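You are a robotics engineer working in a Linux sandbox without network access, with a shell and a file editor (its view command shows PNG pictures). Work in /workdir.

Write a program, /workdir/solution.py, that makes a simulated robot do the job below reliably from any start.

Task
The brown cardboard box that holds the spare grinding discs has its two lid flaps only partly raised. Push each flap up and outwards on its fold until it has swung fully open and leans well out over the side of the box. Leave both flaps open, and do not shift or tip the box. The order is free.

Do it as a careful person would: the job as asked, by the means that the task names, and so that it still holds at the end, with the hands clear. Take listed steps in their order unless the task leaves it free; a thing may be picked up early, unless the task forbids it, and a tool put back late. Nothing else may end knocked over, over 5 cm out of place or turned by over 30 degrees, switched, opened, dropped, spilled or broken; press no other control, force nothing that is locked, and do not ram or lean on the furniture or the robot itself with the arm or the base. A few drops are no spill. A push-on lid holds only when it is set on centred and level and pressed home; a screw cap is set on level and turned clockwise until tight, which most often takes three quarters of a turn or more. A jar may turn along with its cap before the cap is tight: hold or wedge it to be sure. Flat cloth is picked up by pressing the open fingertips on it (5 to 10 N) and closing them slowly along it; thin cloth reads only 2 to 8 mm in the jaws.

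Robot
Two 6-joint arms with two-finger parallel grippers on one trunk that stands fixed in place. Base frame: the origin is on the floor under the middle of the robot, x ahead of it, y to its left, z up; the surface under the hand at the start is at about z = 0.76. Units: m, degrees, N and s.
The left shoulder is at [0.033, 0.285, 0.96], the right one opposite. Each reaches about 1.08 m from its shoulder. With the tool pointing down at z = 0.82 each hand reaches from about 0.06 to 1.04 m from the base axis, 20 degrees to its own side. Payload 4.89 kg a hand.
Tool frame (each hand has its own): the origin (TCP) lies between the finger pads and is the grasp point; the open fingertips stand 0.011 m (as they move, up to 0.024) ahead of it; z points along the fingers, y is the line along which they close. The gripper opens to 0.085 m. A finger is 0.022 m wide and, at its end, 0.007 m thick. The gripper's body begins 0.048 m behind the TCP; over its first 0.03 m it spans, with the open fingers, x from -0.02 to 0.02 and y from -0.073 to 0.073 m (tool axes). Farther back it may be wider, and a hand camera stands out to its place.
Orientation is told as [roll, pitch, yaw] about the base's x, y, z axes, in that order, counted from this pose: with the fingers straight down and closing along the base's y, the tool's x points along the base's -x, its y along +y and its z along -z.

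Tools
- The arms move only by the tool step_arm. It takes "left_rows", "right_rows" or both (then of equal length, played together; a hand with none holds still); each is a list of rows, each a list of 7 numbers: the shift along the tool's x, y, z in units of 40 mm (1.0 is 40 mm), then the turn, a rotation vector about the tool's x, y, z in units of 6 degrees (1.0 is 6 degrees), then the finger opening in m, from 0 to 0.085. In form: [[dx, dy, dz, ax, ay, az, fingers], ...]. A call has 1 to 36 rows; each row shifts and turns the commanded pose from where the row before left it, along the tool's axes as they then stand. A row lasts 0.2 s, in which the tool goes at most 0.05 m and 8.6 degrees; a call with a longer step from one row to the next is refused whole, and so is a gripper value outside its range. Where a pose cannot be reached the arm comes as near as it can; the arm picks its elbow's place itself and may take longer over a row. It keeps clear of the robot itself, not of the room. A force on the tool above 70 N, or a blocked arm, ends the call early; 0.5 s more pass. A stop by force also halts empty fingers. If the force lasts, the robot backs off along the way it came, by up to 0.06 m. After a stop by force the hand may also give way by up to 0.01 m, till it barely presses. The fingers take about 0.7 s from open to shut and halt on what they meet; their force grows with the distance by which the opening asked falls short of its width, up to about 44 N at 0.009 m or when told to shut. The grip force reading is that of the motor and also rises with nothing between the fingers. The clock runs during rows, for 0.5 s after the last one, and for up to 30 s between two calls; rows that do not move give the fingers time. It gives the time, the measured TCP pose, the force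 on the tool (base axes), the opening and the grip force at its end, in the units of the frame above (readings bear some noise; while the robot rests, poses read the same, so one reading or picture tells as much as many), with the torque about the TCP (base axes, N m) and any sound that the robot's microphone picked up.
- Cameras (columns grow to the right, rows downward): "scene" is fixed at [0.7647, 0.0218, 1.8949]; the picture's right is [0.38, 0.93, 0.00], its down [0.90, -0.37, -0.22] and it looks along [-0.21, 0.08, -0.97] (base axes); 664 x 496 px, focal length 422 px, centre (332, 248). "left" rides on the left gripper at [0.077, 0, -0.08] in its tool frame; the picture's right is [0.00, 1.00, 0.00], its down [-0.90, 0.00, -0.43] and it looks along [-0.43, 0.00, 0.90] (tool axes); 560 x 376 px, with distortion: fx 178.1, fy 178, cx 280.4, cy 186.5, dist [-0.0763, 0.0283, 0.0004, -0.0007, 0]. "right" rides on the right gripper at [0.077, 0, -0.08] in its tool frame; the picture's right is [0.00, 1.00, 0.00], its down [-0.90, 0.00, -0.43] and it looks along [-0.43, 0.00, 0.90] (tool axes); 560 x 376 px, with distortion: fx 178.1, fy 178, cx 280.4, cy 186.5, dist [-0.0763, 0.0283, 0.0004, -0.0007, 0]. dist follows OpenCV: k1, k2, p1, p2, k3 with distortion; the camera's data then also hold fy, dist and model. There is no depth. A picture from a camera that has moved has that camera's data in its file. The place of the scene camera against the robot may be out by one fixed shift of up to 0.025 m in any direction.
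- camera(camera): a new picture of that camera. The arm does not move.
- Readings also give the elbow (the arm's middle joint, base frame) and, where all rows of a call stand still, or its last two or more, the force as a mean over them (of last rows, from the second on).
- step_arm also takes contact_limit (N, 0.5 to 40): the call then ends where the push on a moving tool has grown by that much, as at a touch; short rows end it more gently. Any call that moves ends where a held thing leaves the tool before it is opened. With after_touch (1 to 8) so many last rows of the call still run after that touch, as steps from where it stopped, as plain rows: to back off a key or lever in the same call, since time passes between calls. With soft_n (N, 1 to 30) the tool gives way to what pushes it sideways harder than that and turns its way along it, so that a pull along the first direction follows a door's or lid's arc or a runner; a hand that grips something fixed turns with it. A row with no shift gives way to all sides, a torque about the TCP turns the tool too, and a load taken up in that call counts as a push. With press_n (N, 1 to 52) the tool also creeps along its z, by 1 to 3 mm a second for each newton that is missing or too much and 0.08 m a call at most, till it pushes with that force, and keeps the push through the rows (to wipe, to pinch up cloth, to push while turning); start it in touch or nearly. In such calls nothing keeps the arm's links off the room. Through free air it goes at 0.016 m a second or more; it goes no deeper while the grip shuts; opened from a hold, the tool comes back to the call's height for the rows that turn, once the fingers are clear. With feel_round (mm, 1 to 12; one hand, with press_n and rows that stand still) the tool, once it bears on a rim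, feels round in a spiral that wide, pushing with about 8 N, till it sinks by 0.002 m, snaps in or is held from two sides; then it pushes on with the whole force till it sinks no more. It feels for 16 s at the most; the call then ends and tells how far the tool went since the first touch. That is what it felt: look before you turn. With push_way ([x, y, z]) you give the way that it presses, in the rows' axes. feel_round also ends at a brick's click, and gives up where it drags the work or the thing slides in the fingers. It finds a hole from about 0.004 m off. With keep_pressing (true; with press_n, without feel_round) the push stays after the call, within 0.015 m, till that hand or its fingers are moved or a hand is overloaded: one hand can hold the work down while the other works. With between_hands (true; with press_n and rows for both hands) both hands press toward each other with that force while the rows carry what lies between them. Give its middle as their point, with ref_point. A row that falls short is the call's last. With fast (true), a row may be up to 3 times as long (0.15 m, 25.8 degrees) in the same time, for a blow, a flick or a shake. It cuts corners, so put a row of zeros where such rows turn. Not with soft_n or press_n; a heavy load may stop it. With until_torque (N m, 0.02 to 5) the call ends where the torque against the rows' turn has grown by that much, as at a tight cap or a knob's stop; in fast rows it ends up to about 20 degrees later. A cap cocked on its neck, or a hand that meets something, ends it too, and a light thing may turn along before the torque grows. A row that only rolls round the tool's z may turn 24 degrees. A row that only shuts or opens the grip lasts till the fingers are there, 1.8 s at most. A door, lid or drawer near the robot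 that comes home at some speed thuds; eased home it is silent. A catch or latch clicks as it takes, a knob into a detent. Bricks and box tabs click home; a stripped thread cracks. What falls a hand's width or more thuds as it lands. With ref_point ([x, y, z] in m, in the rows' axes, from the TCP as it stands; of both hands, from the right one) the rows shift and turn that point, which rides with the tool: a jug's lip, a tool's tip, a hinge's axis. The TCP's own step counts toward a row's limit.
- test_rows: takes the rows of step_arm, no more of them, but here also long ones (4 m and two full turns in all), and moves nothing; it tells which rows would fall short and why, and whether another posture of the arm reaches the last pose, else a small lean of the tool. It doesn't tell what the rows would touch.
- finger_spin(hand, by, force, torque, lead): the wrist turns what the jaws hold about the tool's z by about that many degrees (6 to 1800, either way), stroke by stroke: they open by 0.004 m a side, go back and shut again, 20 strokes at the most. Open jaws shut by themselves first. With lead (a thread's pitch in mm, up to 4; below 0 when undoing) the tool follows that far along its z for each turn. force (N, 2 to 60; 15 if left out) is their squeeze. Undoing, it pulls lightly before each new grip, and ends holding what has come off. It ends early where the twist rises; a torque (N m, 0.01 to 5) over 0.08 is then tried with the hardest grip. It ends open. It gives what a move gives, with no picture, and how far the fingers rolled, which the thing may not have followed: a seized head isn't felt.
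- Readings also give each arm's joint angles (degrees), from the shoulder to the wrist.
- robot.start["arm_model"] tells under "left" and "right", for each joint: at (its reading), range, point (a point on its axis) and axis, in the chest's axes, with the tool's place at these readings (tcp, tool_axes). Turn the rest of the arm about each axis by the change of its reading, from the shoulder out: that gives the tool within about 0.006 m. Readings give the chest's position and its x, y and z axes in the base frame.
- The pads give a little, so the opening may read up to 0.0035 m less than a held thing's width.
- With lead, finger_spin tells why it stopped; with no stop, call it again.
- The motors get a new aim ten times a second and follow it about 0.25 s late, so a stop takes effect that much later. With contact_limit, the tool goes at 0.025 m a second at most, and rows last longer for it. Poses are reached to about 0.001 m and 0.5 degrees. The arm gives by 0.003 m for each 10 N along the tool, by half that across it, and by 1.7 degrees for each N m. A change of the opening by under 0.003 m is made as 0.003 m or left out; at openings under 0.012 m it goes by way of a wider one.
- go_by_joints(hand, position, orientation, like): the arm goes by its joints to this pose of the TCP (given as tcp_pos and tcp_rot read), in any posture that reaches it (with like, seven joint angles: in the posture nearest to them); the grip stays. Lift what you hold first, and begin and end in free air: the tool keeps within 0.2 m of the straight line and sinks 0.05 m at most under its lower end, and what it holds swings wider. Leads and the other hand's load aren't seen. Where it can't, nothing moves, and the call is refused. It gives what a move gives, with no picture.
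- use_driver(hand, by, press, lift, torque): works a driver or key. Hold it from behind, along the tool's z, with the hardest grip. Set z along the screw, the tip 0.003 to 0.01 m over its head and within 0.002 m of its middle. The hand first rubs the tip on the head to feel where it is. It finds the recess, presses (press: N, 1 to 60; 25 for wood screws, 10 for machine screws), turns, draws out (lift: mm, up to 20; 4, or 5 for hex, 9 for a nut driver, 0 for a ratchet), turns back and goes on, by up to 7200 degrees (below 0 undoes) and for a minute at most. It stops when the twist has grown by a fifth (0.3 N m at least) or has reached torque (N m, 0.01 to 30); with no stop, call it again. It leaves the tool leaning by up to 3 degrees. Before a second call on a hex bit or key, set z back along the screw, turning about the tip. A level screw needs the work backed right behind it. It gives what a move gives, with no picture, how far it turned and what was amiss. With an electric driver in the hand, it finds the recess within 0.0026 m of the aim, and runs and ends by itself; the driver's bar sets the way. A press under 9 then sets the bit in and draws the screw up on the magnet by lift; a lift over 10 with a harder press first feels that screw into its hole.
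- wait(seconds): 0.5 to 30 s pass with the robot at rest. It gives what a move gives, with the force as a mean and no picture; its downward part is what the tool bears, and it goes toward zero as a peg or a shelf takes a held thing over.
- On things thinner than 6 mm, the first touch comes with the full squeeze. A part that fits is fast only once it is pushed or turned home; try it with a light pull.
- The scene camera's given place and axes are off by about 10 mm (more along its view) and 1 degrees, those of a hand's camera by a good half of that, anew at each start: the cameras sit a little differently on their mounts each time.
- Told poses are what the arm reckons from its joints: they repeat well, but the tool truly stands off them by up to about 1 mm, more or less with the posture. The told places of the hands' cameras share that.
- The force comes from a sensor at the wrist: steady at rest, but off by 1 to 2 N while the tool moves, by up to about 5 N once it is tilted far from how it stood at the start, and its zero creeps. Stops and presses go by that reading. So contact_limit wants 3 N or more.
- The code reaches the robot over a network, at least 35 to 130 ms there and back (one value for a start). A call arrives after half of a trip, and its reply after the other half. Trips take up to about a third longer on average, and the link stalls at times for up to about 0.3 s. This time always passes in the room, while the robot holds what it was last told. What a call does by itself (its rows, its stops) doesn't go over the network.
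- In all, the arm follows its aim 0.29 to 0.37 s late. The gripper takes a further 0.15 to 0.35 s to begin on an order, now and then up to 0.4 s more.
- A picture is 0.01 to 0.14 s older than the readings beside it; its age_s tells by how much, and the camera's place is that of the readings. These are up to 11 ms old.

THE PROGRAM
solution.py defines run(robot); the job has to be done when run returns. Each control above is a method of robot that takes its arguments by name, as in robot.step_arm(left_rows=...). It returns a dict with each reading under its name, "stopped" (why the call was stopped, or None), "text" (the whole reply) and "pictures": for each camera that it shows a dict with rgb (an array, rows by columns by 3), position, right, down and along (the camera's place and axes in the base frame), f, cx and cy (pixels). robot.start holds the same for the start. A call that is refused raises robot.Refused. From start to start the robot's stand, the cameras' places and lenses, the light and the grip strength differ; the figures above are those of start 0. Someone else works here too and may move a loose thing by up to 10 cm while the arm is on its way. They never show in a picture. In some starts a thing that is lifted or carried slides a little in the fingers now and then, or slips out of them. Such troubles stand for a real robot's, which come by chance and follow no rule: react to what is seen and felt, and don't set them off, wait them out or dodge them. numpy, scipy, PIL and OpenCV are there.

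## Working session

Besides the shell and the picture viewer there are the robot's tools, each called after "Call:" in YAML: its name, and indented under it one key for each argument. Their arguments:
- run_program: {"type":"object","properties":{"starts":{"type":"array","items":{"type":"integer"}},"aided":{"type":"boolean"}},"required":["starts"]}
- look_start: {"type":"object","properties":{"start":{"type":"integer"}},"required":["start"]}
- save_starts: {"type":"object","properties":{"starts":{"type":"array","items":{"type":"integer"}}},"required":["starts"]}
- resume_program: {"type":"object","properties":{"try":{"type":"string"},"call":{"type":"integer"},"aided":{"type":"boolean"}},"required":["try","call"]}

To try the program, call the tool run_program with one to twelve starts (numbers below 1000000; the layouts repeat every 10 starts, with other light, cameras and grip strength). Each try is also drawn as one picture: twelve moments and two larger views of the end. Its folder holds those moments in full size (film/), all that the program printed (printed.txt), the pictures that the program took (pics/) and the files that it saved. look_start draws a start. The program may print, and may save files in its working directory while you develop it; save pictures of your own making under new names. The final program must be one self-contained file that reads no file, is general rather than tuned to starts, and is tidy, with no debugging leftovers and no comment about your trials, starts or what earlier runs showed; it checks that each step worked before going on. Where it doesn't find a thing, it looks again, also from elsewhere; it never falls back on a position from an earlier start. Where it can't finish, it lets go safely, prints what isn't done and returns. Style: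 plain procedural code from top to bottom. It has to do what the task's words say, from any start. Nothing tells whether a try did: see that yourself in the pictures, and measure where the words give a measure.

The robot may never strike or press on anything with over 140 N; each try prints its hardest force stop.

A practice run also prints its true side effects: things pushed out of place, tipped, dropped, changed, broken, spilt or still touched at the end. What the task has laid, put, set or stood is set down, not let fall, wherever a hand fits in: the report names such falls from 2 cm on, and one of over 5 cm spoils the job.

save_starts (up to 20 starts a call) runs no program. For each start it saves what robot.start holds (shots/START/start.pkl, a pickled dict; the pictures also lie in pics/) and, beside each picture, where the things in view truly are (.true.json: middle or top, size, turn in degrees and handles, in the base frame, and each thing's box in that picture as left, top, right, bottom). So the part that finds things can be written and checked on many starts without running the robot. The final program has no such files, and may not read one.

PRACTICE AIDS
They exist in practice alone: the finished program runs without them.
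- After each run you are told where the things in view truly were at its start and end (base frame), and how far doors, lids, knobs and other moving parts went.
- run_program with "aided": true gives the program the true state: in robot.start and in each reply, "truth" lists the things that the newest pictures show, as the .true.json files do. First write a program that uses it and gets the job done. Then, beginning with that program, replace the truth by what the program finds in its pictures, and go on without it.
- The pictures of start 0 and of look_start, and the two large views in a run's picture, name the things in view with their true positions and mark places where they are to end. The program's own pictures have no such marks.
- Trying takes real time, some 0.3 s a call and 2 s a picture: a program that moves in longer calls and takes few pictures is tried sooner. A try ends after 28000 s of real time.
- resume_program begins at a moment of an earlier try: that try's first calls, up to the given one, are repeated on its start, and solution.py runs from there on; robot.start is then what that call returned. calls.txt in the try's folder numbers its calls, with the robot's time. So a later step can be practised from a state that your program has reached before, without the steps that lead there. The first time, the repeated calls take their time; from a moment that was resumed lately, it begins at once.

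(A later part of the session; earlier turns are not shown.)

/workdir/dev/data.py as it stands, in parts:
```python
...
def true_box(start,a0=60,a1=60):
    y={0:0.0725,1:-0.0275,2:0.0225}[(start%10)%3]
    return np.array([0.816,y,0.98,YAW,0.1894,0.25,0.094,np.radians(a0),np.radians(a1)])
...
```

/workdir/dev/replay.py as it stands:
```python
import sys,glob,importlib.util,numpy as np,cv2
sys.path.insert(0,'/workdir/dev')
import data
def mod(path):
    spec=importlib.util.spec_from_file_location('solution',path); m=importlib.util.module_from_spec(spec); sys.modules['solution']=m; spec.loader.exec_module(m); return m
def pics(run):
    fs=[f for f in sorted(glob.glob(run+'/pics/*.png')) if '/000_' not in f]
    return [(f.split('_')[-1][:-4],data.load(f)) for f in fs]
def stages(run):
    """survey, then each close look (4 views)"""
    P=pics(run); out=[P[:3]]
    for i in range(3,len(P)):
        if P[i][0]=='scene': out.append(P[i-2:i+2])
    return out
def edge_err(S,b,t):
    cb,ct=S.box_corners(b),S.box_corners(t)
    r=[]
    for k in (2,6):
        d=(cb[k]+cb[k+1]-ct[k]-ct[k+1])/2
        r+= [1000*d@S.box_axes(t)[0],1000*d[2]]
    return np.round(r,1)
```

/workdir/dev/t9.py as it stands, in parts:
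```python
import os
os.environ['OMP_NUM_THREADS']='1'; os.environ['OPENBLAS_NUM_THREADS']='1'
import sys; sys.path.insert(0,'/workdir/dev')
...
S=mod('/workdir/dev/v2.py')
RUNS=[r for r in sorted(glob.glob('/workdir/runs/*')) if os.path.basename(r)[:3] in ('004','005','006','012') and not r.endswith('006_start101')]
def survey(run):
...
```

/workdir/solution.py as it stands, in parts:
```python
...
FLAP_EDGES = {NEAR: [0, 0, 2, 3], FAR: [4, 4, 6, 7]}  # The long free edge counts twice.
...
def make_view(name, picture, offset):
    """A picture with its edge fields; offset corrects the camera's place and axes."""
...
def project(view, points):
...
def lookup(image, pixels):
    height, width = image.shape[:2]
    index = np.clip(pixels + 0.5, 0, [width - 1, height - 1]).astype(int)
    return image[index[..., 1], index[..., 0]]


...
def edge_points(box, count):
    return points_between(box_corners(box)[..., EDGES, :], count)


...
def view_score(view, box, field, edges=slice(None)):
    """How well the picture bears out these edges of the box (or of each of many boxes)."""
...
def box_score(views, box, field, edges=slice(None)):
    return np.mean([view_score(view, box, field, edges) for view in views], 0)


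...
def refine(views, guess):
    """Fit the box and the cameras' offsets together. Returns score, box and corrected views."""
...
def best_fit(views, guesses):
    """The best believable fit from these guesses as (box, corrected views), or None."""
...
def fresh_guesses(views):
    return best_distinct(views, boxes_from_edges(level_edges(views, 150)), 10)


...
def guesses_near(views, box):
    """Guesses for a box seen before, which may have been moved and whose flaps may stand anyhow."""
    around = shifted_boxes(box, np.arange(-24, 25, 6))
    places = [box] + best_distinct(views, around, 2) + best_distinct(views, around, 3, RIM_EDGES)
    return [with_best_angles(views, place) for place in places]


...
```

Call:
run_program:
  starts: [210,321,432,543,654,765,876,987,1098,1209,2311,3424]

```text
start 210: the program ran to its end; ended at 83 s after 44 calls; force stops 0; side effects: none; picture: runs/016_start210/film.png
truly, at the start (base frame, m): front box flap middle [0.744, 0.081, 1.02], turned to 60.0 degrees (shut 0.0, open 150.0); back box flap middle [0.888, 0.064, 1.02], turned to 60.0 degrees (shut 0.0, open 150.0); bench grinder switch middle [0.441, -0.076, 0.888], turned to 0.0 degrees (shut 0.0, open 60.0); grinding wheel middle [0.39, -0.24, 0.868], turned to 0.0 degrees (shut 0.0, open 360.0)
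truly, at the end (base frame, m): front box flap middle [0.682, 0.088, 1.002], turned to 150.0 degrees (shut 0.0, open 150.0); back box flap middle [0.951, 0.057, 1.002], turned to 150.0 degrees (shut 0.0, open 150.0)
truly, parts that move: front box flap turns from 0 (shut) to 150 (open) degrees: 60 at the start, 60 to 150 on the way, 150 at the end; back box flap turns from 0 (shut) to 150 (open) degrees: 60 at the start, 59.8 to 150 on the way, 150 at the end; bench grinder switch turns from 0 (shut) to 60 (open) degrees: 0 at the start, 0 to 0 on the way, 0 at the end; grinding wheel turns from 0 (shut) to 360 (open) degrees: 0 at the start, 0 to 0 on the way, 0 at the end; spindle lock button slides from 0 (shut) to 3 (open) mm: -0 at the start, -0 to -0 on the way, -0 at the end; drill chuck turns from 0 (shut) to 360 (open) degrees: 0 at the start, 0 to 0 on the way, 0 at the end; drill torque collar turns from 0 (shut) to 120 (open) degrees: 0 at the start, 0 to 0 on the way, 0 at the end; grinding disc turns from 0 (shut) to 360 (open) degrees: -0 at the start, -0 to -0 on the way, -0 at the end
Done: the front flap stands at 150 degrees from shut.
Done: the back flap stands at 152 degrees from shut.
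The box stands 3 mm from where it was first measured.

start 321: the program ran to its end; ended at 83 s after 45 calls; force stops 0; side effects: none; picture: runs/016_start321/film.png
truly, at the start (base frame, m): front box flap middle [0.744, -0.019, 1.02], turned to 60.0 degrees (shut 0.0, open 150.0); back box flap middle [0.888, -0.036, 1.02], turned to 60.0 degrees (shut 0.0, open 150.0); bench grinder switch middle [0.441, -0.176, 0.888], turned to 0.0 degrees (shut 0.0, open 60.0); grinding wheel middle [0.39, -0.34, 0.868], turned to 0.0 degrees (shut 0.0, open 360.0); spindle lock button middle [0.439, -0.029, 0.844], slid to -0.0 (shut 0.0, open 0.003); bench grinder middle [0.494, -0.317, 0.862], turned -90.0 degrees; left tool rest wing nut middle [0.337, -0.319, 0.826], turned to 0.0 degrees (shut 0.0, open 180.0); left tool rest middle [0.337, -0.343, 0.834], turned to 0.0 degrees (shut 0.0, open 20.0); drill trigger middle [0.419, 0.166, 0.793], slid to -0.0 (shut 0.0, open 0.008)
truly, at the end (base frame, m): front box flap middle [0.682, -0.012, 1.002], turned to 150.0 degrees (shut 0.0, open 150.0); back box flap middle [0.95, -0.043, 1.002], turned to 150.0 degrees (shut 0.0, open 150.0)
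truly, parts that move: front box flap turns from 0 (shut) to 150 (open) degrees: 60 at the start, 60 to 150 on the way, 150 at the end; back box flap turns from 0 (shut) to 150 (open) degrees: 60 at the start, 59.8 to 150 on the way, 150 at the end; bench grinder switch turns from 0 (shut) to 60 (open) degrees: 0 at the start, 0 to 0 on the way, 0 at the end; grinding wheel turns from 0 (shut) to 360 (open) degrees: 0 at the start, 0 to 0 on the way, 0 at the end; spindle lock button slides from 0 (shut) to 3 (open) mm: -0 at the start, -0 to -0 on the way, -0 at the end; left tool rest wing nut turns from 0 (shut) to 180 (open) degrees: 0 at the start, 0 to 0 on the way, 0 at the end; left tool rest turns from 0 (shut) to 20 (open) degrees: 0 at the start, 0 to 0 on the way, 0 at the end; drill trigger slides from 0 (shut) to 8 (open) mm: -0 at the start, -0 to -0 on the way, -0 at the end
Done: the front flap stands at 150 degrees from shut.
Done: the back flap stands at 149 degrees from shut.
The box stands 4 mm from where it was first measured.

start 432: the program ran to its end; ended at 84 s after 46 calls; force stops 0; side effects: none; picture: runs/016_start432/film.png
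truly, at the start (base frame, m): front box flap middle [0.744, 0.031, 1.02], turned to 60.0 degrees (shut 0.0, open 150.0); back box flap middle [0.888, 0.014, 1.02], turned to 60.0 degrees (shut 0.0, open 150.0); bench grinder switch middle [0.441, -0.126, 0.888], turned to 0.0 degrees (shut 0.0, open 60.0); spindle lock button middle [0.439, 0.021, 0.844], slid to -0.0 (shut 0.0, open 0.003)
truly, at the end (base frame, m): front box flap middle [0.682, 0.038, 1.002], turned to 150.0 degrees (shut 0.0, open 150.0); back box flap middle [0.95, 0.007, 1.002], turned to 150.0 degrees (shut 0.0, open 150.0)
truly, parts that move: front box flap turns from 0 (shut) to 150 (open) degrees: 60 at the start, 60 to 150 on the way, 150 at the end; back box flap turns from 0 (shut) to 150 (open) degrees: 60 at the start, 59.8 to 150 on the way, 150 at the end; bench grinder switch turns from 0 (shut) to 60 (open) degrees: 0 at the start, 0 to 0 on the way, 0 at the end; spindle lock button slides from 0 (shut) to 3 (open) mm: -0 at the start, -0 to -0 on the way, -0 at the end; drill chuck turns from 0 (shut) to 360 (open) degrees: 0 at the start, 0 to 0 on the way, 0 at the end; drill torque collar turns from 0 (shut) to 120 (open) degrees: 0 at the start, 0 to 0 on the way, 0 at the end; grinding disc turns from 0 (shut) to 360 (open) degrees: -0 at the start, -0 to -0 on the way, -0 at the end; drill trigger slides from 0 (shut) to 8 (open) mm: -0 at the start, -0 to -0 on the way, -0 at the end
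Done: the front flap stands at 149 degrees from shut.
Done: the back flap stands at 151 degrees from shut.
The box stands 3 mm from where it was first measured.

start 543: the program ran to its end; ended at 82 s after 44 calls; force stops 0; side effects: none; picture: runs/016_start543/film.png
truly, at the start (base frame, m): front box flap middle [0.744, 0.081, 1.02], turned to 60.0 degrees (shut 0.0, open 150.0); back box flap middle [0.888, 0.064, 1.02], turned to 60.0 degrees (shut 0.0, open 150.0); bench grinder switch middle [0.441, -0.076, 0.888], turned to 0.0 degrees (shut 0.0, open 60.0); grinding wheel middle [0.39, -0.24, 0.868], turned to 0.0 degrees (shut 0.0, open 360.0); bench grinder middle [0.494, -0.217, 0.862], turned -90.0 degrees; left tool rest middle [0.337, -0.243, 0.834], turned to 0.0 degrees (shut 0.0, open 20.0); wire wheel middle [0.39, -0.352, 0.868], turned to 0.0 degrees (shut 0.0, open 360.0); left tool rest wing nut middle [0.337, -0.219, 0.826], turned to 0.0 degrees (shut 0.0, open 180.0); spindle lock button middle [0.439, 0.071, 0.844], slid to -0.0 (shut 0.0, open 0.003); wet grinder switch middle [0.592, -0.467, 0.972], turned to -0.0 degrees (shut 0.0, open 40.0); right tool rest middle [0.337, -0.358, 0.834], turned to 0.0 degrees (shut 0.0, open 20.0)
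truly, at the end (base frame, m): front box flap middle [0.682, 0.088, 1.002], turned to 150.0 degrees (shut 0.0, open 150.0); back box flap middle [0.951, 0.057, 1.002], turned to 150.0 degrees (shut 0.0, open 150.0)
truly, parts that move: front box flap turns from 0 (shut) to 150 (open) degrees: 60 at the start, 60 to 150 on the way, 150 at the end; back box flap turns from 0 (shut) to 150 (open) degrees: 60 at the start, 59.8 to 150 on the way, 150 at the end; bench grinder switch turns from 0 (shut) to 60 (open) degrees: 0 at the start, 0 to 0 on the way, 0 at the end; grinding wheel turns from 0 (shut) to 360 (open) degrees: 0 at the start, 0 to 0 on the way, 0 at the end; left tool rest turns from 0 (shut) to 20 (open) degrees: 0 at the start, 0 to 0 on the way, 0 at the end; wire wheel turns from 0 (shut) to 360 (open) degrees: 0 at the start, 0 to 0 on the way, 0 at the end; left tool rest wing nut turns from 0 (shut) to 180 (open) degrees: 0 at the start, 0 to 0 on the way, 0 at the end; spindle lock button slides from 0 (shut) to 3 (open) mm: -0 at the start, -0 to -0 on the way, -0 at the end
Done: the front flap stands at 149 degrees from shut.
Done: the back flap stands at 151 degrees from shut.
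The box stands 4 mm from where it was first measured.

start 654: the program ran to its end; ended at 78 s after 44 calls; force stops 0; side effects: none; picture: runs/016_start654/film.png
truly, at the start (base frame, m): front box flap middle [0.744, -0.019, 1.02], turned to 60.0 degrees (shut 0.0, open 150.0); back box flap middle [0.888, -0.036, 1.02], turned to 60.0 degrees (shut 0.0, open 150.0); bench grinder switch middle [0.441, -0.176, 0.888], turned to 0.0 degrees (shut 0.0, open 60.0); grinding wheel middle [0.39, -0.34, 0.868], turned to 0.0 degrees (shut 0.0, open 360.0)
truly, at the end (base frame, m): front box flap middle [0.682, -0.012, 1.002], turned to 150.0 degrees (shut 0.0, open 150.0); back box flap middle [0.95, -0.043, 1.002], turned to 150.0 degrees (shut 0.0, open 150.0)
truly, parts that move: front box flap turns from 0 (shut) to 150 (open) degrees: 60 at the start, 60 to 150 on the way, 150 at the end; back box flap turns from 0 (shut) to 150 (open) degrees: 60 at the start, 59.9 to 150 on the way, 150 at the end; bench grinder switch turns from 0 (shut) to 60 (open) degrees: 0 at the start, 0 to 0 on the way, 0 at the end; grinding wheel turns from 0 (shut) to 360 (open) degrees: 0 at the start, 0 to 0 on the way, 0 at the end; spindle lock button slides from 0 (shut) to 3 (open) mm: -0 at the start, -0 to -0 on the way, -0 at the end; drill chuck turns from 0 (shut) to 360 (open) degrees: 0 at the start, 0 to 0 on the way, 0 at the end; grinding disc turns from 0 (shut) to 360 (open) degrees: -0 at the start, -0 to -0 on the way, -0 at the end; drill torque collar turns from 0 (shut) to 120 (open) degrees: 0 at the start, 0 to 0 on the way, 0 at the end
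Done: the front flap stands at 149 degrees from shut.
Done: the back flap stands at 150 degrees from shut.
The box stands 4 mm from where it was first measured.

start 765: the program ran to its end; ended at 81 s after 46 calls; force stops 0; side effects: none; picture: runs/016_start765/film.png
truly, at the start (base frame, m): front box flap middle [0.744, 0.031, 1.02], turned to 60.0 degrees (shut 0.0, open 150.0); back box flap middle [0.888, 0.014, 1.02], turned to 60.0 degrees (shut 0.0, open 150.0); bench grinder switch middle [0.441, -0.126, 0.888], turned to 0.0 degrees (shut 0.0, open 60.0); grinding wheel middle [0.39, -0.29, 0.868], turned to 0.0 degrees (shut 0.0, open 360.0); bench grinder middle [0.494, -0.267, 0.862], turned -90.0 degrees; wire wheel middle [0.39, -0.403, 0.868], turned to 0.0 degrees (shut 0.0, open 360.0); left tool rest middle [0.337, -0.293, 0.834], turned to 0.0 degrees (shut 0.0, open 20.0); left tool rest wing nut middle [0.337, -0.269, 0.826], turned to 0.0 degrees (shut 0.0, open 180.0)
truly, at the end (base frame, m): front box flap middle [0.682, 0.038, 1.002], turned to 150.0 degrees (shut 0.0, open 150.0); back box flap middle [0.95, 0.007, 1.002], turned to 150.0 degrees (shut 0.0, open 150.0)
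truly, parts that move: front box flap turns from 0 (shut) to 150 (open) degrees: 60 at the start, 60 to 150 on the way, 150 at the end; back box flap turns from 0 (shut) to 150 (open) degrees: 60 at the start, 59.8 to 150 on the way, 150 at the end; bench grinder switch turns from 0 (shut) to 60 (open) degrees: 0 at the start, 0 to 0 on the way, 0 at the end; grinding wheel turns from 0 (shut) to 360 (open) degrees: 0 at the start, 0 to 0 on the way, 0 at the end; wire wheel turns from 0 (shut) to 360 (open) degrees: 0 at the start, 0 to 0 on the way, 0 at the end; left tool rest turns from 0 (shut) to 20 (open) degrees: 0 at the start, 0 to 0 on the way, 0 at the end; left tool rest wing nut turns from 0 (shut) to 180 (open) degrees: 0 at the start, 0 to 0 on the way, 0 at the end; spindle lock button slides from 0 (shut) to 3 (open) mm: -0 at the start, -0 to -0 on the way, -0 at the end
Done: the front flap stands at 150 degrees from shut.
Done: the back flap stands at 152 degrees from shut.
The box stands 5 mm from where it was first measured.

start 876: the program ran to its end; ended at 76 s after 44 calls; force stops 0; side effects: none; picture: runs/016_start876/film.png
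truly, at the start (base frame, m): front box flap middle [0.744, 0.081, 1.02], turned to 60.0 degrees (shut 0.0, open 150.0); back box flap middle [0.888, 0.064, 1.02], turned to 60.0 degrees (shut 0.0, open 150.0); bench grinder switch middle [0.441, -0.076, 0.888], turned to 0.0 degrees (shut 0.0, open 60.0)
truly, at the end (base frame, m): front box flap middle [0.682, 0.088, 1.002], turned to 150.0 degrees (shut 0.0, open 150.0); back box flap middle [0.951, 0.057, 1.002], turned to 150.0 degrees (shut 0.0, open 150.0)
truly, parts that move: front box flap turns from 0 (shut) to 150 (open) degrees: 60 at the start, 60 to 150 on the way, 150 at the end; back box flap turns from 0 (shut) to 150 (open) degrees: 60 at the start, 59.9 to 150 on the way, 150 at the end; bench grinder switch turns from 0 (shut) to 60 (open) degrees: 0 at the start, 0 to 0 on the way, 0 at the end; spindle lock button slides from 0 (shut) to 3 (open) mm: -0 at the start, -0 to -0 on the way, -0 at the end; drill chuck turns from 0 (shut) to 360 (open) degrees: 0 at the start, 0 to 0 on the way, 0 at the end; drill torque collar turns from 0 (shut) to 120 (open) degrees: 0 at the start, 0 to 0 on the way, 0 at the end; grinding disc turns from 0 (shut) to 360 (open) degrees: -0 at the start, -0 to -0 on the way, -0 at the end; drill trigger slides from 0 (shut) to 8 (open) mm: -0 at the start, -0 to -0 on the way, -0 at the end
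Done: the front flap stands at 150 degrees from shut.
Done: the back flap stands at 152 degrees from shut.
The box stands 4 mm from where it was first measured.

start 987: the program ran to its end; ended at 80 s after 45 calls; force stops 0; side effects: none; picture: runs/016_start987/film.png
truly, at the start (base frame, m): front box flap middle [0.744, -0.019, 1.02], turned to 60.0 degrees (shut 0.0, open 150.0); back box flap middle [0.888, -0.036, 1.02], turned to 60.0 degrees (shut 0.0, open 150.0); bench grinder switch middle [0.441, -0.176, 0.888], turned to 0.0 degrees (shut 0.0, open 60.0); grinding wheel middle [0.39, -0.34, 0.868], turned to 0.0 degrees (shut 0.0, open 360.0); bench grinder middle [0.494, -0.317, 0.862], turned -90.0 degrees; wet grinder switch middle [0.592, -0.567, 0.972], turned to -0.0 degrees (shut 0.0, open 40.0); wire wheel middle [0.39, -0.453, 0.868], turned to 0.0 degrees (shut 0.0, open 360.0); left tool rest middle [0.337, -0.343, 0.834], turned to 0.0 degrees (shut 0.0, open 20.0); spindle lock button middle [0.439, -0.029, 0.844], slid to -0.0 (shut 0.0, open 0.003); left tool rest wing nut middle [0.337, -0.319, 0.826], turned to 0.0 degrees (shut 0.0, open 180.0); angle grinder switch middle [0.358, 0.02, 0.817], slid to -0.0 (shut 0.0, open 0.009)
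truly, at the end (base frame, m): front box flap middle [0.681, -0.012, 1.002], turned to 150.0 degrees (shut 0.0, open 150.0); back box flap middle [0.95, -0.043, 1.002], turned to 150.0 degrees (shut 0.0, open 150.0)
truly, parts that move: front box flap turns from 0 (shut) to 150 (open) degrees: 60 at the start, 60 to 150 on the way, 150 at the end; back box flap turns from 0 (shut) to 150 (open) degrees: 60 at the start, 59.8 to 150 on the way, 150 at the end; bench grinder switch turns from 0 (shut) to 60 (open) degrees: 0 at the start, 0 to 0 on the way, 0 at the end; grinding wheel turns from 0 (shut) to 360 (open) degrees: 0 at the start, 0 to 0 on the way, 0 at the end; wet grinder switch turns from 0 (shut) to 40 (open) degrees: -0 at the start, -0 to -0 on the way, -0 at the end; wire wheel turns from 0 (shut) to 360 (open) degrees: 0 at the start, 0 to 0 on the way, 0 at the end; left tool rest turns from 0 (shut) to 20 (open) degrees: 0 at the start, 0 to 0 on the way, 0 at the end; spindle lock button slides from 0 (shut) to 3 (open) mm: -0 at the start, -0 to -0 on the way, -0 at the end
Done: the front flap stands at 150 degrees from shut.
Done: the back flap stands at 151 degrees from shut.
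The box stands 3 mm from where it was first measured.

start 1098: the program ran to its end; ended at 83 s after 46 calls; force stops 0; side effects: none; picture: runs/016_start1098/film.png
truly, at the start (base frame, m): front box flap middle [0.744, 0.031, 1.02], turned to 60.0 degrees (shut 0.0, open 150.0); back box flap middle [0.888, 0.014, 1.02], turned to 60.0 degrees (shut 0.0, open 150.0); bench grinder switch middle [0.441, -0.126, 0.888], turned to 0.0 degrees (shut 0.0, open 60.0); grinding wheel middle [0.39, -0.29, 0.868], turned to 0.0 degrees (shut 0.0, open 360.0); bench grinder middle [0.494, -0.267, 0.862], turned -90.0 degrees; drill direction switch middle [0.445, 0.232, 0.809], slid to 0.0 (shut 0.0, open 0.005); spindle lock button middle [0.439, 0.021, 0.844], slid to -0.0 (shut 0.0, open 0.003); left tool rest wing nut middle [0.337, -0.269, 0.826], turned to 0.0 degrees (shut 0.0, open 180.0); left tool rest middle [0.337, -0.293, 0.834], turned to 0.0 degrees (shut 0.0, open 20.0); drill trigger middle [0.419, 0.216, 0.793], slid to -0.0 (shut 0.0, open 0.008); drill torque collar middle [0.468, 0.163, 0.79], turned to 0.0 degrees (shut 0.0, open 120.0); electric drill middle [0.392, 0.25, 0.797], turned -90.0 degrees; wire wheel middle [0.39, -0.402, 0.868], turned to 0.0 degrees (shut 0.0, open 360.0); drill chuck middle [0.471, 0.129, 0.79], turned to 0.0 degrees (shut 0.0, open 360.0); angle grinder middle [0.346, -0.017, 0.806], turned -90.0 degrees; angle grinder switch middle [0.358, 0.07, 0.817], slid to -0.0 (shut 0.0, open 0.009)
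truly, at the end (base frame, m): front box flap middle [0.682, 0.038, 1.002], turned to 150.0 degrees (shut 0.0, open 150.0); back box flap middle [0.95, 0.007, 1.002], turned to 150.0 degrees (shut 0.0, open 150.0)
truly, parts that move: front box flap turns from 0 (shut) to 150 (open) degrees: 60 at the start, 60 to 150 on the way, 150 at the end; back box flap turns from 0 (shut) to 150 (open) degrees: 60 at the start, 59.8 to 150 on the way, 150 at the end; bench grinder switch turns from 0 (shut) to 60 (open) degrees: 0 at the start, 0 to 0 on the way, 0 at the end; grinding wheel turns from 0 (shut) to 360 (open) degrees: 0 at the start, 0 to 0 on the way, 0 at the end; drill direction switch slides from 0 (shut) to 5 (open) mm: 0 at the start, 0 to 0 on the way, 0 at the end; spindle lock button slides from 0 (shut) to 3 (open) mm: -0 at the start, -0 to -0 on the way, -0 at the end; left tool rest wing nut turns from 0 (shut) to 180 (open) degrees: 0 at the start, 0 to 0 on the way, 0 at the end; left tool rest turns from 0 (shut) to 20 (open) degrees: 0 at the start, 0 to 0 on the way, 0 at the end
Done: the front flap stands at 150 degrees from shut.
Done: the back flap stands at 150 degrees from shut.
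The box stands 4 mm from where it was first measured.

start 1209: the program ran to its end; ended at 83 s after 44 calls; force stops 0; side effects: none; picture: runs/016_start1209/film.png
truly, at the start (base frame, m): front box flap middle [0.744, 0.081, 1.02], turned to 60.0 degrees (shut 0.0, open 150.0); back box flap middle [0.888, 0.064, 1.02], turned to 60.0 degrees (shut 0.0, open 150.0); bench grinder switch middle [0.441, -0.076, 0.888], turned to 0.0 degrees (shut 0.0, open 60.0); grinding wheel middle [0.39, -0.24, 0.868], turned to 0.0 degrees (shut 0.0, open 360.0); bench grinder middle [0.494, -0.217, 0.862], turned -90.0 degrees; wire wheel middle [0.39, -0.353, 0.868], turned to 0.0 degrees (shut 0.0, open 360.0); left tool rest middle [0.337, -0.243, 0.834], turned to 0.0 degrees (shut 0.0, open 20.0); spindle lock button middle [0.439, 0.071, 0.844], slid to -0.0 (shut 0.0, open 0.003)
truly, at the end (base frame, m): front box flap middle [0.682, 0.088, 1.002], turned to 150.0 degrees (shut 0.0, open 150.0); back box flap middle [0.95, 0.057, 1.002], turned to 150.0 degrees (shut 0.0, open 150.0)
truly, parts that move: front box flap turns from 0 (shut) to 150 (open) degrees: 60 at the start, 60 to 150 on the way, 150 at the end; back box flap turns from 0 (shut) to 150 (open) degrees: 60 at the start, 59.8 to 150 on the way, 150 at the end; bench grinder switch turns from 0 (shut) to 60 (open) degrees: 0 at the start, 0 to 0 on the way, 0 at the end; grinding wheel turns from 0 (shut) to 360 (open) degrees: 0 at the start, 0 to 0 on the way, 0 at the end; wire wheel turns from 0 (shut) to 360 (open) degrees: 0 at the start, 0 to 0 on the way, 0 at the end; left tool rest turns from 0 (shut) to 20 (open) degrees: 0 at the start, 0 to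 0 on the way, 0 at the end; spindle lock button slides from 0 (shut) to 3 (open) mm: -0 at the start, -0 to -0 on the way, -0 at the end; drill chuck turns from 0 (shut) to 360 (open) degrees: 0 at the start, 0 to 0 on the way, 0 at the end
Done: the front flap stands at 151 degrees from shut.
Done: the back flap stands at 152 degrees from shut.
The box stands 4 mm from where it was first measured.

start 2311: the program ran to its end; ended at 82 s after 45 calls; force stops 0; side effects: none; picture: runs/016_start2311/film.png
truly, at the start (base frame, m): front box flap middle [0.744, -0.019, 1.02], turned to 60.0 degrees (shut 0.0, open 150.0); back box flap middle [0.888, -0.036, 1.02], turned to 60.0 degrees (shut 0.0, open 150.0); bench grinder switch middle [0.441, -0.176, 0.888], turned to 0.0 degrees (shut 0.0, open 60.0); grinding wheel middle [0.39, -0.34, 0.868], turned to 0.0 degrees (shut 0.0, open 360.0)
truly, at the end (base frame, m): front box flap middle [0.682, -0.012, 1.002], turned to 150.0 degrees (shut 0.0, open 150.0); back box flap middle [0.95, -0.043, 1.002], turned to 150.0 degrees (shut 0.0, open 150.0)
truly, parts that move: front box flap turns from 0 (shut) to 150 (open) degrees: 60 at the start, 60 to 150 on the way, 150 at the end; back box flap turns from 0 (shut) to 150 (open) degrees: 60 at the start, 59.8 to 150 on the way, 150 at the end; bench grinder switch turns from 0 (shut) to 60 (open) degrees: 0 at the start, 0 to 0 on the way, 0 at the end; grinding wheel turns from 0 (shut) to 360 (open) degrees: 0 at the start, 0 to 0 on the way, 0 at the end; spindle lock button slides from 0 (shut) to 3 (open) mm: -0 at the start, -0 to -0 on the way, -0 at the end; drill chuck turns from 0 (shut) to 360 (open) degrees: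 0 at the start, 0 to 0 on the way, 0 at the end; grinding disc turns from 0 (shut) to 360 (open) degrees: -0 at the start, -0 to -0 on the way, -0 at the end; drill torque collar turns from 0 (shut) to 120 (open) degrees: 0 at the start, 0 to 0 on the way, 0 at the end
Done: the front flap stands at 151 degrees from shut.
Done: the back flap stands at 150 degrees from shut.
The box stands 7 mm from where it was first measured.

start 3424: the program ran to its end; ended at 82 s after 45 calls; force stops 0; side effects: none; picture: runs/016_start3424/film.png
truly, at the start (base frame, m): front box flap middle [0.744, -0.019, 1.02], turned to 60.0 degrees (shut 0.0, open 150.0); back box flap middle [0.888, -0.036, 1.02], turned to 60.0 degrees (shut 0.0, open 150.0); bench grinder switch middle [0.441, -0.176, 0.888], turned to 0.0 degrees (shut 0.0, open 60.0); grinding wheel middle [0.39, -0.34, 0.868], turned to 0.0 degrees (shut 0.0, open 360.0); bench grinder middle [0.494, -0.317, 0.862], turned -90.0 degrees; wet grinder switch middle [0.592, -0.567, 0.972], turned to -0.0 degrees (shut 0.0, open 40.0); wire wheel middle [0.39, -0.453, 0.868], turned to 0.0 degrees (shut 0.0, open 360.0); left tool rest middle [0.337, -0.343, 0.834], turned to 0.0 degrees (shut 0.0, open 20.0); left tool rest wing nut middle [0.337, -0.319, 0.826], turned to 0.0 degrees (shut 0.0, open 180.0); right tool rest middle [0.337, -0.458, 0.834], turned to 0.0 degrees (shut 0.0, open 20.0); spindle lock button middle [0.439, -0.029, 0.844], slid to -0.0 (shut 0.0, open 0.003)
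truly, at the end (base frame, m): front box flap middle [0.682, -0.012, 1.002], turned to 150.0 degrees (shut 0.0, open 150.0); back box flap middle [0.95, -0.043, 1.002], turned to 150.0 degrees (shut 0.0, open 150.0)
truly, parts that move: front box flap turns from 0 (shut) to 150 (open) degrees: 60 at the start, 60 to 150 on the way, 150 at the end; back box flap turns from 0 (shut) to 150 (open) degrees: 60 at the start, 59.8 to 150 on the way, 150 at the end; bench grinder switch turns from 0 (shut) to 60 (open) degrees: 0 at the start, 0 to 0 on the way, 0 at the end; grinding wheel turns from 0 (shut) to 360 (open) degrees: 0 at the start, 0 to 0 on the way, 0 at the end; wet grinder switch turns from 0 (shut) to 40 (open) degrees: -0 at the start, -0 to -0 on the way, -0 at the end; wire wheel turns from 0 (shut) to 360 (open) degrees: 0 at the start, 0 to 0 on the way, 0 at the end; left tool rest turns from 0 (shut) to 20 (open) degrees: 0 at the start, 0 to 0 on the way, 0 at the end; left tool rest wing nut turns from 0 (shut) to 180 (open) degrees: 0 at the start, 0 to 0 on the way, 0 at the end
Done: the front flap stands at 150 degrees from shut.
Done: the back flap stands at 148 degrees from shut.
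The box stands 3 mm from where it was first measured.
```

```bash
cd /workdir && python3 - <<'EOF'
from PIL import Image, ImageDraw
import glob
rs=sorted(glob.glob('runs/016_*'))
W=Image.new('RGB',(4*400,3*300))
for i,r in enumerate(rs):
    im=Image.open(sorted(glob.glob(r+'/film/*.png'))[-1]).convert('RGB').resize((400,300),Image.LANCZOS)
    ImageDraw.Draw(im).text((4,4),r.split('start')[-1],fill=(255,255,0))
    W.paste(im,(400*(i%4),300*(i//4)))
W.save('dev/ends.png')
EOF
cat > dev/t10.py <<'EOF'
import os
os.environ['OMP_NUM_THREADS']='1'; os.environ['OPENBLAS_NUM_THREADS']='1'
import sys; sys.path.insert(0,'/workdir/dev')
from replay import *
S=mod('/workdir/solution.py')
def warm(views,box):
    lines=S.edge_points(box,8); faces=(lines[[0,4]]+lines[[1,5]])/2
    rgb=np.concatenate([S.lookup(v['rgb'],S.project(v,faces)) for v in views],1).astype(float)
    w=(rgb[...,0]-rgb[...,2])/(rgb[...,0]+25)
    return np.mean((w>0.1)|(rgb[...,0]>235)),np.percentile(w,30)
for run in sorted(glob.glob('/workdir/runs/'+sys.argv[1]+'_*'))[int(sys.argv[2])::2]:
    st=int(run.split('start')[-1]); P=pics(run)
    V=[S.make_view(n,p,np.zeros(6)) for n,p in P[:3]]
    box,V=S.best_fit(V,S.fresh_guesses(V)); line=['sv %.2f w%.2f/%.2f'%(S.box_score(V,box,'sharp'),*warm(V,box))]
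    offs={n:np.zeros(6) for n in S.CAMERA_DOUBT}
    for k,(a0,a1) in enumerate([(60,60),(150,60),(150,150)]):
        if k: box=box.copy(); box[6+k]=S.WELL_OPEN
        V=[S.make_view(n,p,offs[n]) for n,p in P[3+4*k:6+4*k]]
        box,V=S.best_fit(V,S.guesses_near(V,box)+(S.fresh_guesses(V) if k==0 else [])); offs.update({v['name']:v['offset'] for v in V})
        t=data.true_box(st,a0,a1); e=edge_err(S,box,t)
        line.append('%.2f v%.2f f%.2f w%.2f/%.2f e%s z%3.0f'%(S.box_score(V,box,'sharp'),min(S.view_score(v,box,'sharp') for v in V[:2]),min(S.box_score(V,box,'sharp',x) for x in S.FLAP_EDGES.values()),*warm(V,box),''.join('%3.0f'%x for x in (e[:2] if k==0 else e[2:])),1000*(box[2]-t[2])))
    print('%-6d'%st,' | '.join(line),flush=True)
EOF
(python3 dev/t10.py 016 0 > dev/oa.txt 2>&1 & python3 dev/t10.py 016 1 > dev/ob.txt 2>&1; wait); cat dev/oa.txt dev/ob.txt
```

```text
1098   sv 0.52 w1.00/0.14 | 0.54 v0.54 f0.56 w1.00/0.10 e -4  1 z  3 | 0.54 v0.50 f0.51 w1.00/0.38 e  1  5 z  0 | 0.55 v0.56 f0.55 w1.00/0.28 e -0 -0 z -1
210    sv 0.53 w1.00/0.14 | 0.53 v0.51 f0.54 w1.00/0.16 e -3 -1 z  0 | 0.54 v0.50 f0.53 w1.00/0.37 e -0  2 z -4 | 0.53 v0.53 f0.48 w1.00/0.25 e -0 -6 z -5
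321    sv 0.52 w1.00/0.25 | 0.56 v0.55 f0.58 w1.00/0.24 e -4 -1 z  0 | 0.57 v0.56 f0.53 w1.00/0.39 e  0  2 z -3 | 0.57 v0.57 f0.56 w1.00/0.32 e -2 -0 z -3
432    sv 0.55 w1.00/0.14 | 0.55 v0.54 f0.54 w1.00/0.15 e -4 -3 z -2 | 0.56 v0.53 f0.54 w1.00/0.33 e -1  2 z -3 | 0.56 v0.55 f0.53 w1.00/0.26 e -0 -6 z -6
654    sv 0.54 w1.00/0.27 | 0.55 v0.55 f0.59 w1.00/0.25 e -6 -4 z -5 | 0.57 v0.59 f0.55 w1.00/0.39 e  1 -3 z -8 | 0.56 v0.57 f0.55 w1.00/0.37 e -1 -7 z -9
876    sv 0.57 w1.00/0.15 | 0.54 v0.53 f0.55 w0.90/0.19 e -6 -4 z -5 | 0.54 v0.48 f0.50 w1.00/0.34 e  2 -2 z -9 | 0.54 v0.53 f0.50 w1.00/0.29 e  6 -9 z-10
1209   sv 0.57 w1.00/0.28 | 0.54 v0.53 f0.53 w1.00/0.27 e -3  2 z  1 | 0.52 v0.47 f0.47 w1.00/0.41 e  1  2 z -2 | 0.55 v0.52 f0.50 w1.00/0.40 e  3 -4 z -1
2311   sv 0.56 w1.00/0.21 | 0.54 v0.53 f0.54 w1.00/0.18 e -5  3 z  2 | 0.57 v0.55 f0.53 w1.00/0.32 e  4  6 z -2 | 0.56 v0.56 f0.56 w1.00/0.23 e  7  1 z -1
3424   sv 0.54 w1.00/0.33 | 0.56 v0.53 f0.57 w1.00/0.30 e -2  3 z  2 | 0.57 v0.55 f0.57 w1.00/0.45 e  0  6 z  2 | 0.55 v0.54 f0.55 w1.00/0.43 e -5  5 z  2
543    sv 0.55 w1.00/0.10 | 0.53 v0.50 f0.54 w1.00/0.09 e -2 -5 z -1 | 0.54 v0.51 f0.52 w1.00/0.36 e -0 -3 z -7 | 0.55 v0.55 f0.52 w1.00/0.30 e -3 -9 z -8
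765    sv 0.51 w1.00/0.11 | 0.52 v0.50 f0.54 w1.00/0.13 e -1  2 z  7 | 0.54 v0.50 f0.54 w1.00/0.35 e  0  6 z  2 | 0.53 v0.50 f0.47 w1.00/0.26 e -1 -1 z -1
987    sv 0.53 w1.00/0.26 | 0.55 v0.53 f0.59 w1.00/0.26 e -4 -2 z -0 | 0.56 v0.55 f0.54 w1.00/0.42 e -3  1 z -4 | 0.56 v0.56 f0.56 w1.00/0.36 e -5 -5 z -5
```

View /workdir/dev/ends.png

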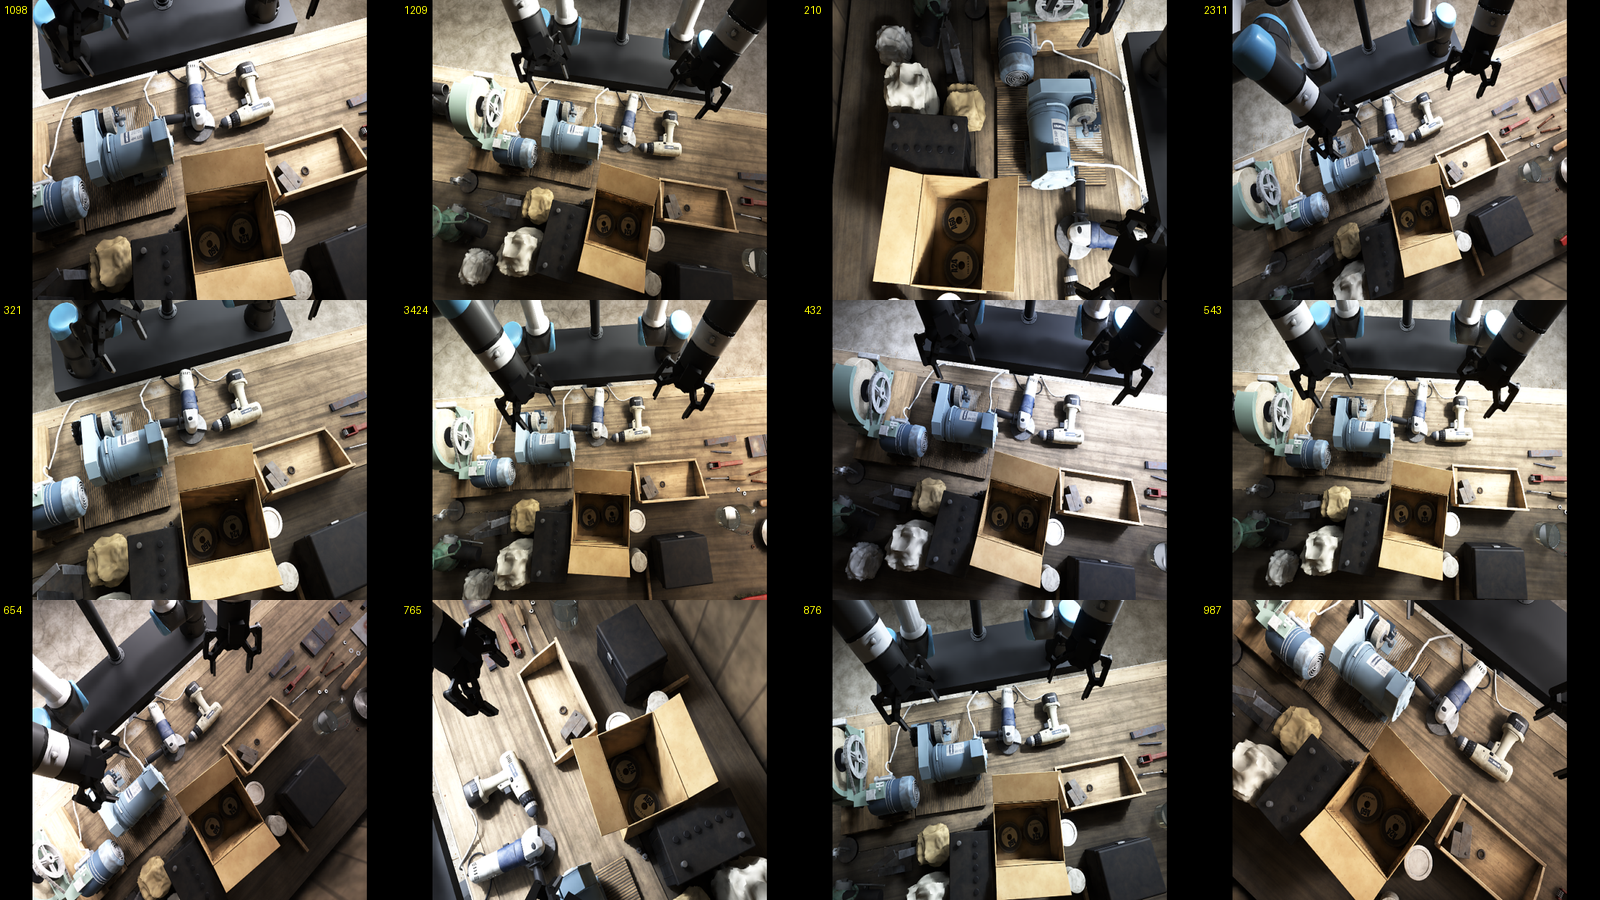

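View /workdir/runs/016_start432/film.png

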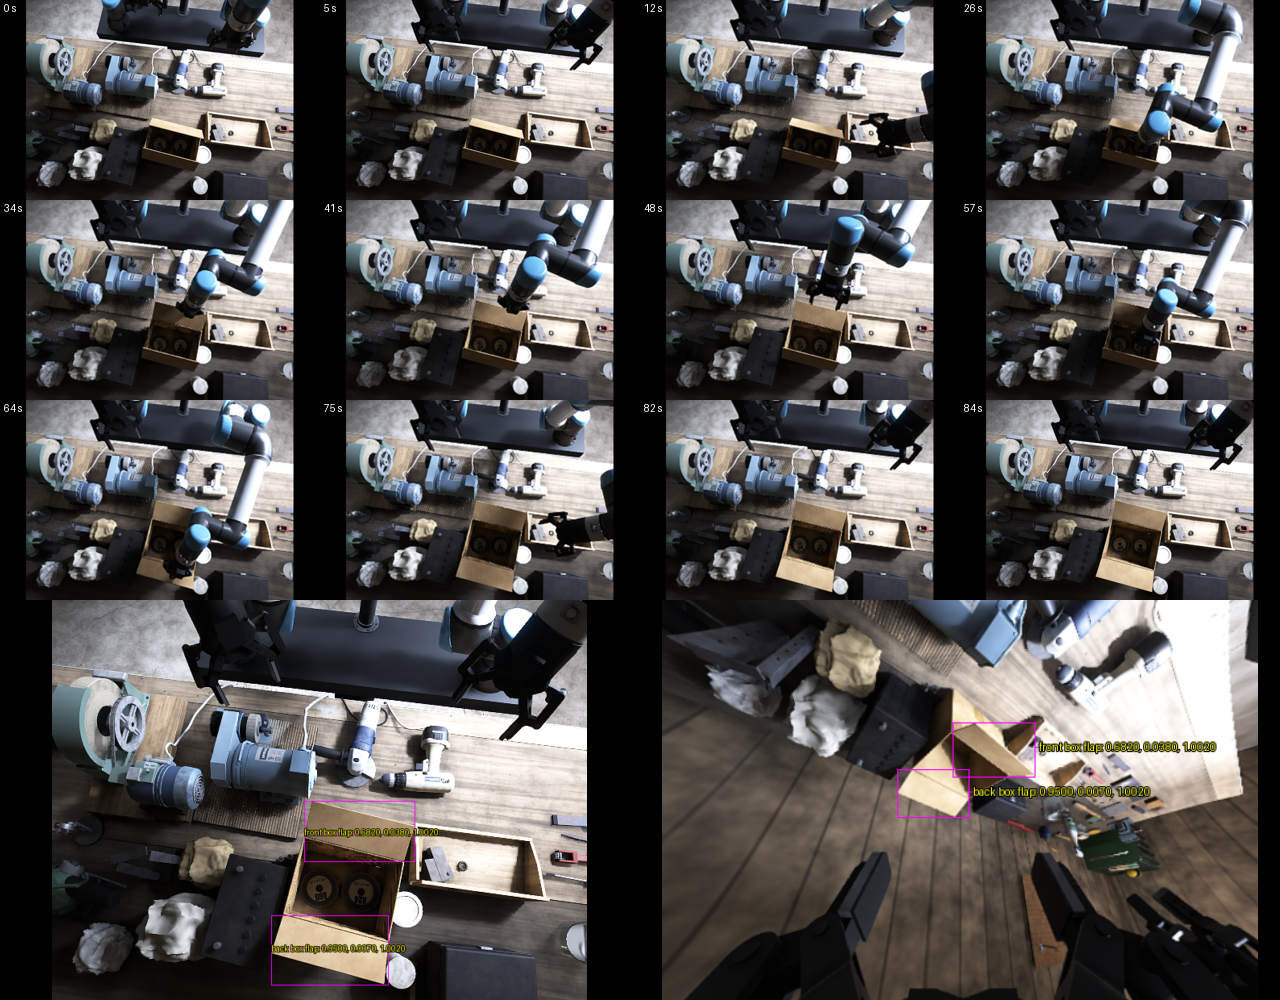

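```bash
cd /workdir && cat > dev/t11.py <<'EOF'
import sys; sys.path.insert(0,'/workdir/dev')
from replay import *
S=mod('/workdir/solution.py')
np.set_printoptions(linewidth=200,precision=2,suppress=True)
rows=[]
for run in sorted(glob.glob('/workdir/runs/016_*')+glob.glob('/workdir/runs/012_*')+glob.glob('/workdir/runs/005_*')):
    st=int(run.split('start')[-1]); P=pics(run); t=data.true_box(st)
    if '016_' in run: Q=P[3:6]
    else: Q=[P[3],P[4],P[6]]
    V=[S.make_view(n,p,np.zeros(6)) for n,p in Q]
    s,box,V=S.refine(V,t)
    lines=S.edge_points(box,8); faces=(lines[[0,4]]+lines[[1,5]])/2
    out=[]
    for v in V:
        rgb=S.lookup(v['rgb'],S.project(v,faces)).astype(float)
        out+=['%3d %3d %3d'%tuple(np.median(rgb[k],0)) for k in (0,1)]
    print('%-5d'%st,' | '.join(out))
EOF
python3 dev/t11.py
```

```text
10    231 189 132 | 100  76  51 | 255 244 199 | 182 130  80 | 238 234 203 | 182 139  89
14    246 222 172 | 125  98  68 | 254 253 221 | 195 146  95 | 255 255 222 | 178 134  92
17    180 147 100 |  60  48  32 | 217 183 126 |  93  68  43 | 214 174 117 |  94  69  41
18    205 173 129 |  90  72  53 | 221 192 146 | 109  83  58 | 240 220 176 | 142 110  75
3     202 180 145 |  84  70  55 | 236 223 190 | 136 108  76 | 246 234 204 | 158 124  88
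4     230 200 148 | 110  87  61 | 213 193 149 | 128  94  58 | 254 226 167 | 142 105  66
5     254 230 159 | 140 103  63 | 255 252 198 | 199 140  79 | 253 254 238 | 238 180 104
7     227 201 160 | 105  89  70 | 238 217 177 | 133 105  74 | 203 178 137 | 105  83  60
1     232 210 178 | 124  98  75 | 234 220 195 | 166 125  86 | 227 219 184 | 144 114  79
101   239 211 166 | 127 101  71 | 252 230 187 | 167 122  78 | 247 222 179 | 146 111  75
2     253 246 201 | 118  98  70 | 255 255 254 | 201 168 115 | 254 254 254 | 250 208 144
3     196 175 141 |  82  69  53 | 239 226 192 | 128 103  73 | 254 246 217 | 168 129  92
4     198 172 126 |  89  71  48 | 243 221 170 | 141 106  68 | 254 234 173 | 148 111  71
5     241 207 142 | 122  89  55 | 255 251 199 | 196 138  78 | 242 236 210 | 204 150  85
1098  233 209 162 | 112  91  64 | 255 254 229 | 186 142  94 | 255 255 241 | 208 161 107
1209  221 191 132 | 100  80  55 | 241 224 171 | 144 105  63 | 255 255 213 | 192 148  93
210   214 188 139 |  91  73  51 | 255 255 220 | 183 142  93 | 254 248 216 | 190 147  97
2311  252 242 197 | 125 110  85 | 253 249 211 | 161 132  95 | 236 223 186 | 149 117  79
321   245 226 172 | 125 103  70 | 249 241 199 | 171 133  83 | 229 210 168 | 155 112  67
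3424  255 231 163 | 119  93  61 | 255 255 198 | 179 130  78 | 254 238 172 | 160 117  70
432   233 203 164 |  97  81  61 | 254 252 222 | 180 139 100 | 243 231 208 | 159 124  88
543   247 212 155 | 120  92  63 | 255 254 234 | 206 155  98 | 254 254 245 | 209 171 112
654   255 234 189 | 135 102  72 | 255 254 227 | 201 147  97 | 247 219 169 | 149 108  70
765   231 208 164 | 117  95  67 | 254 251 222 | 184 145  98 | 255 255 254 | 220 178 120
876   204 178 131 |  87  72  51 | 255 252 206 | 171 136  90 | 227 225 203 | 162 133  94
987   216 191 140 | 115  86  55 | 222 208 164 | 157 114  69 | 236 217 174 | 156 114  73
```

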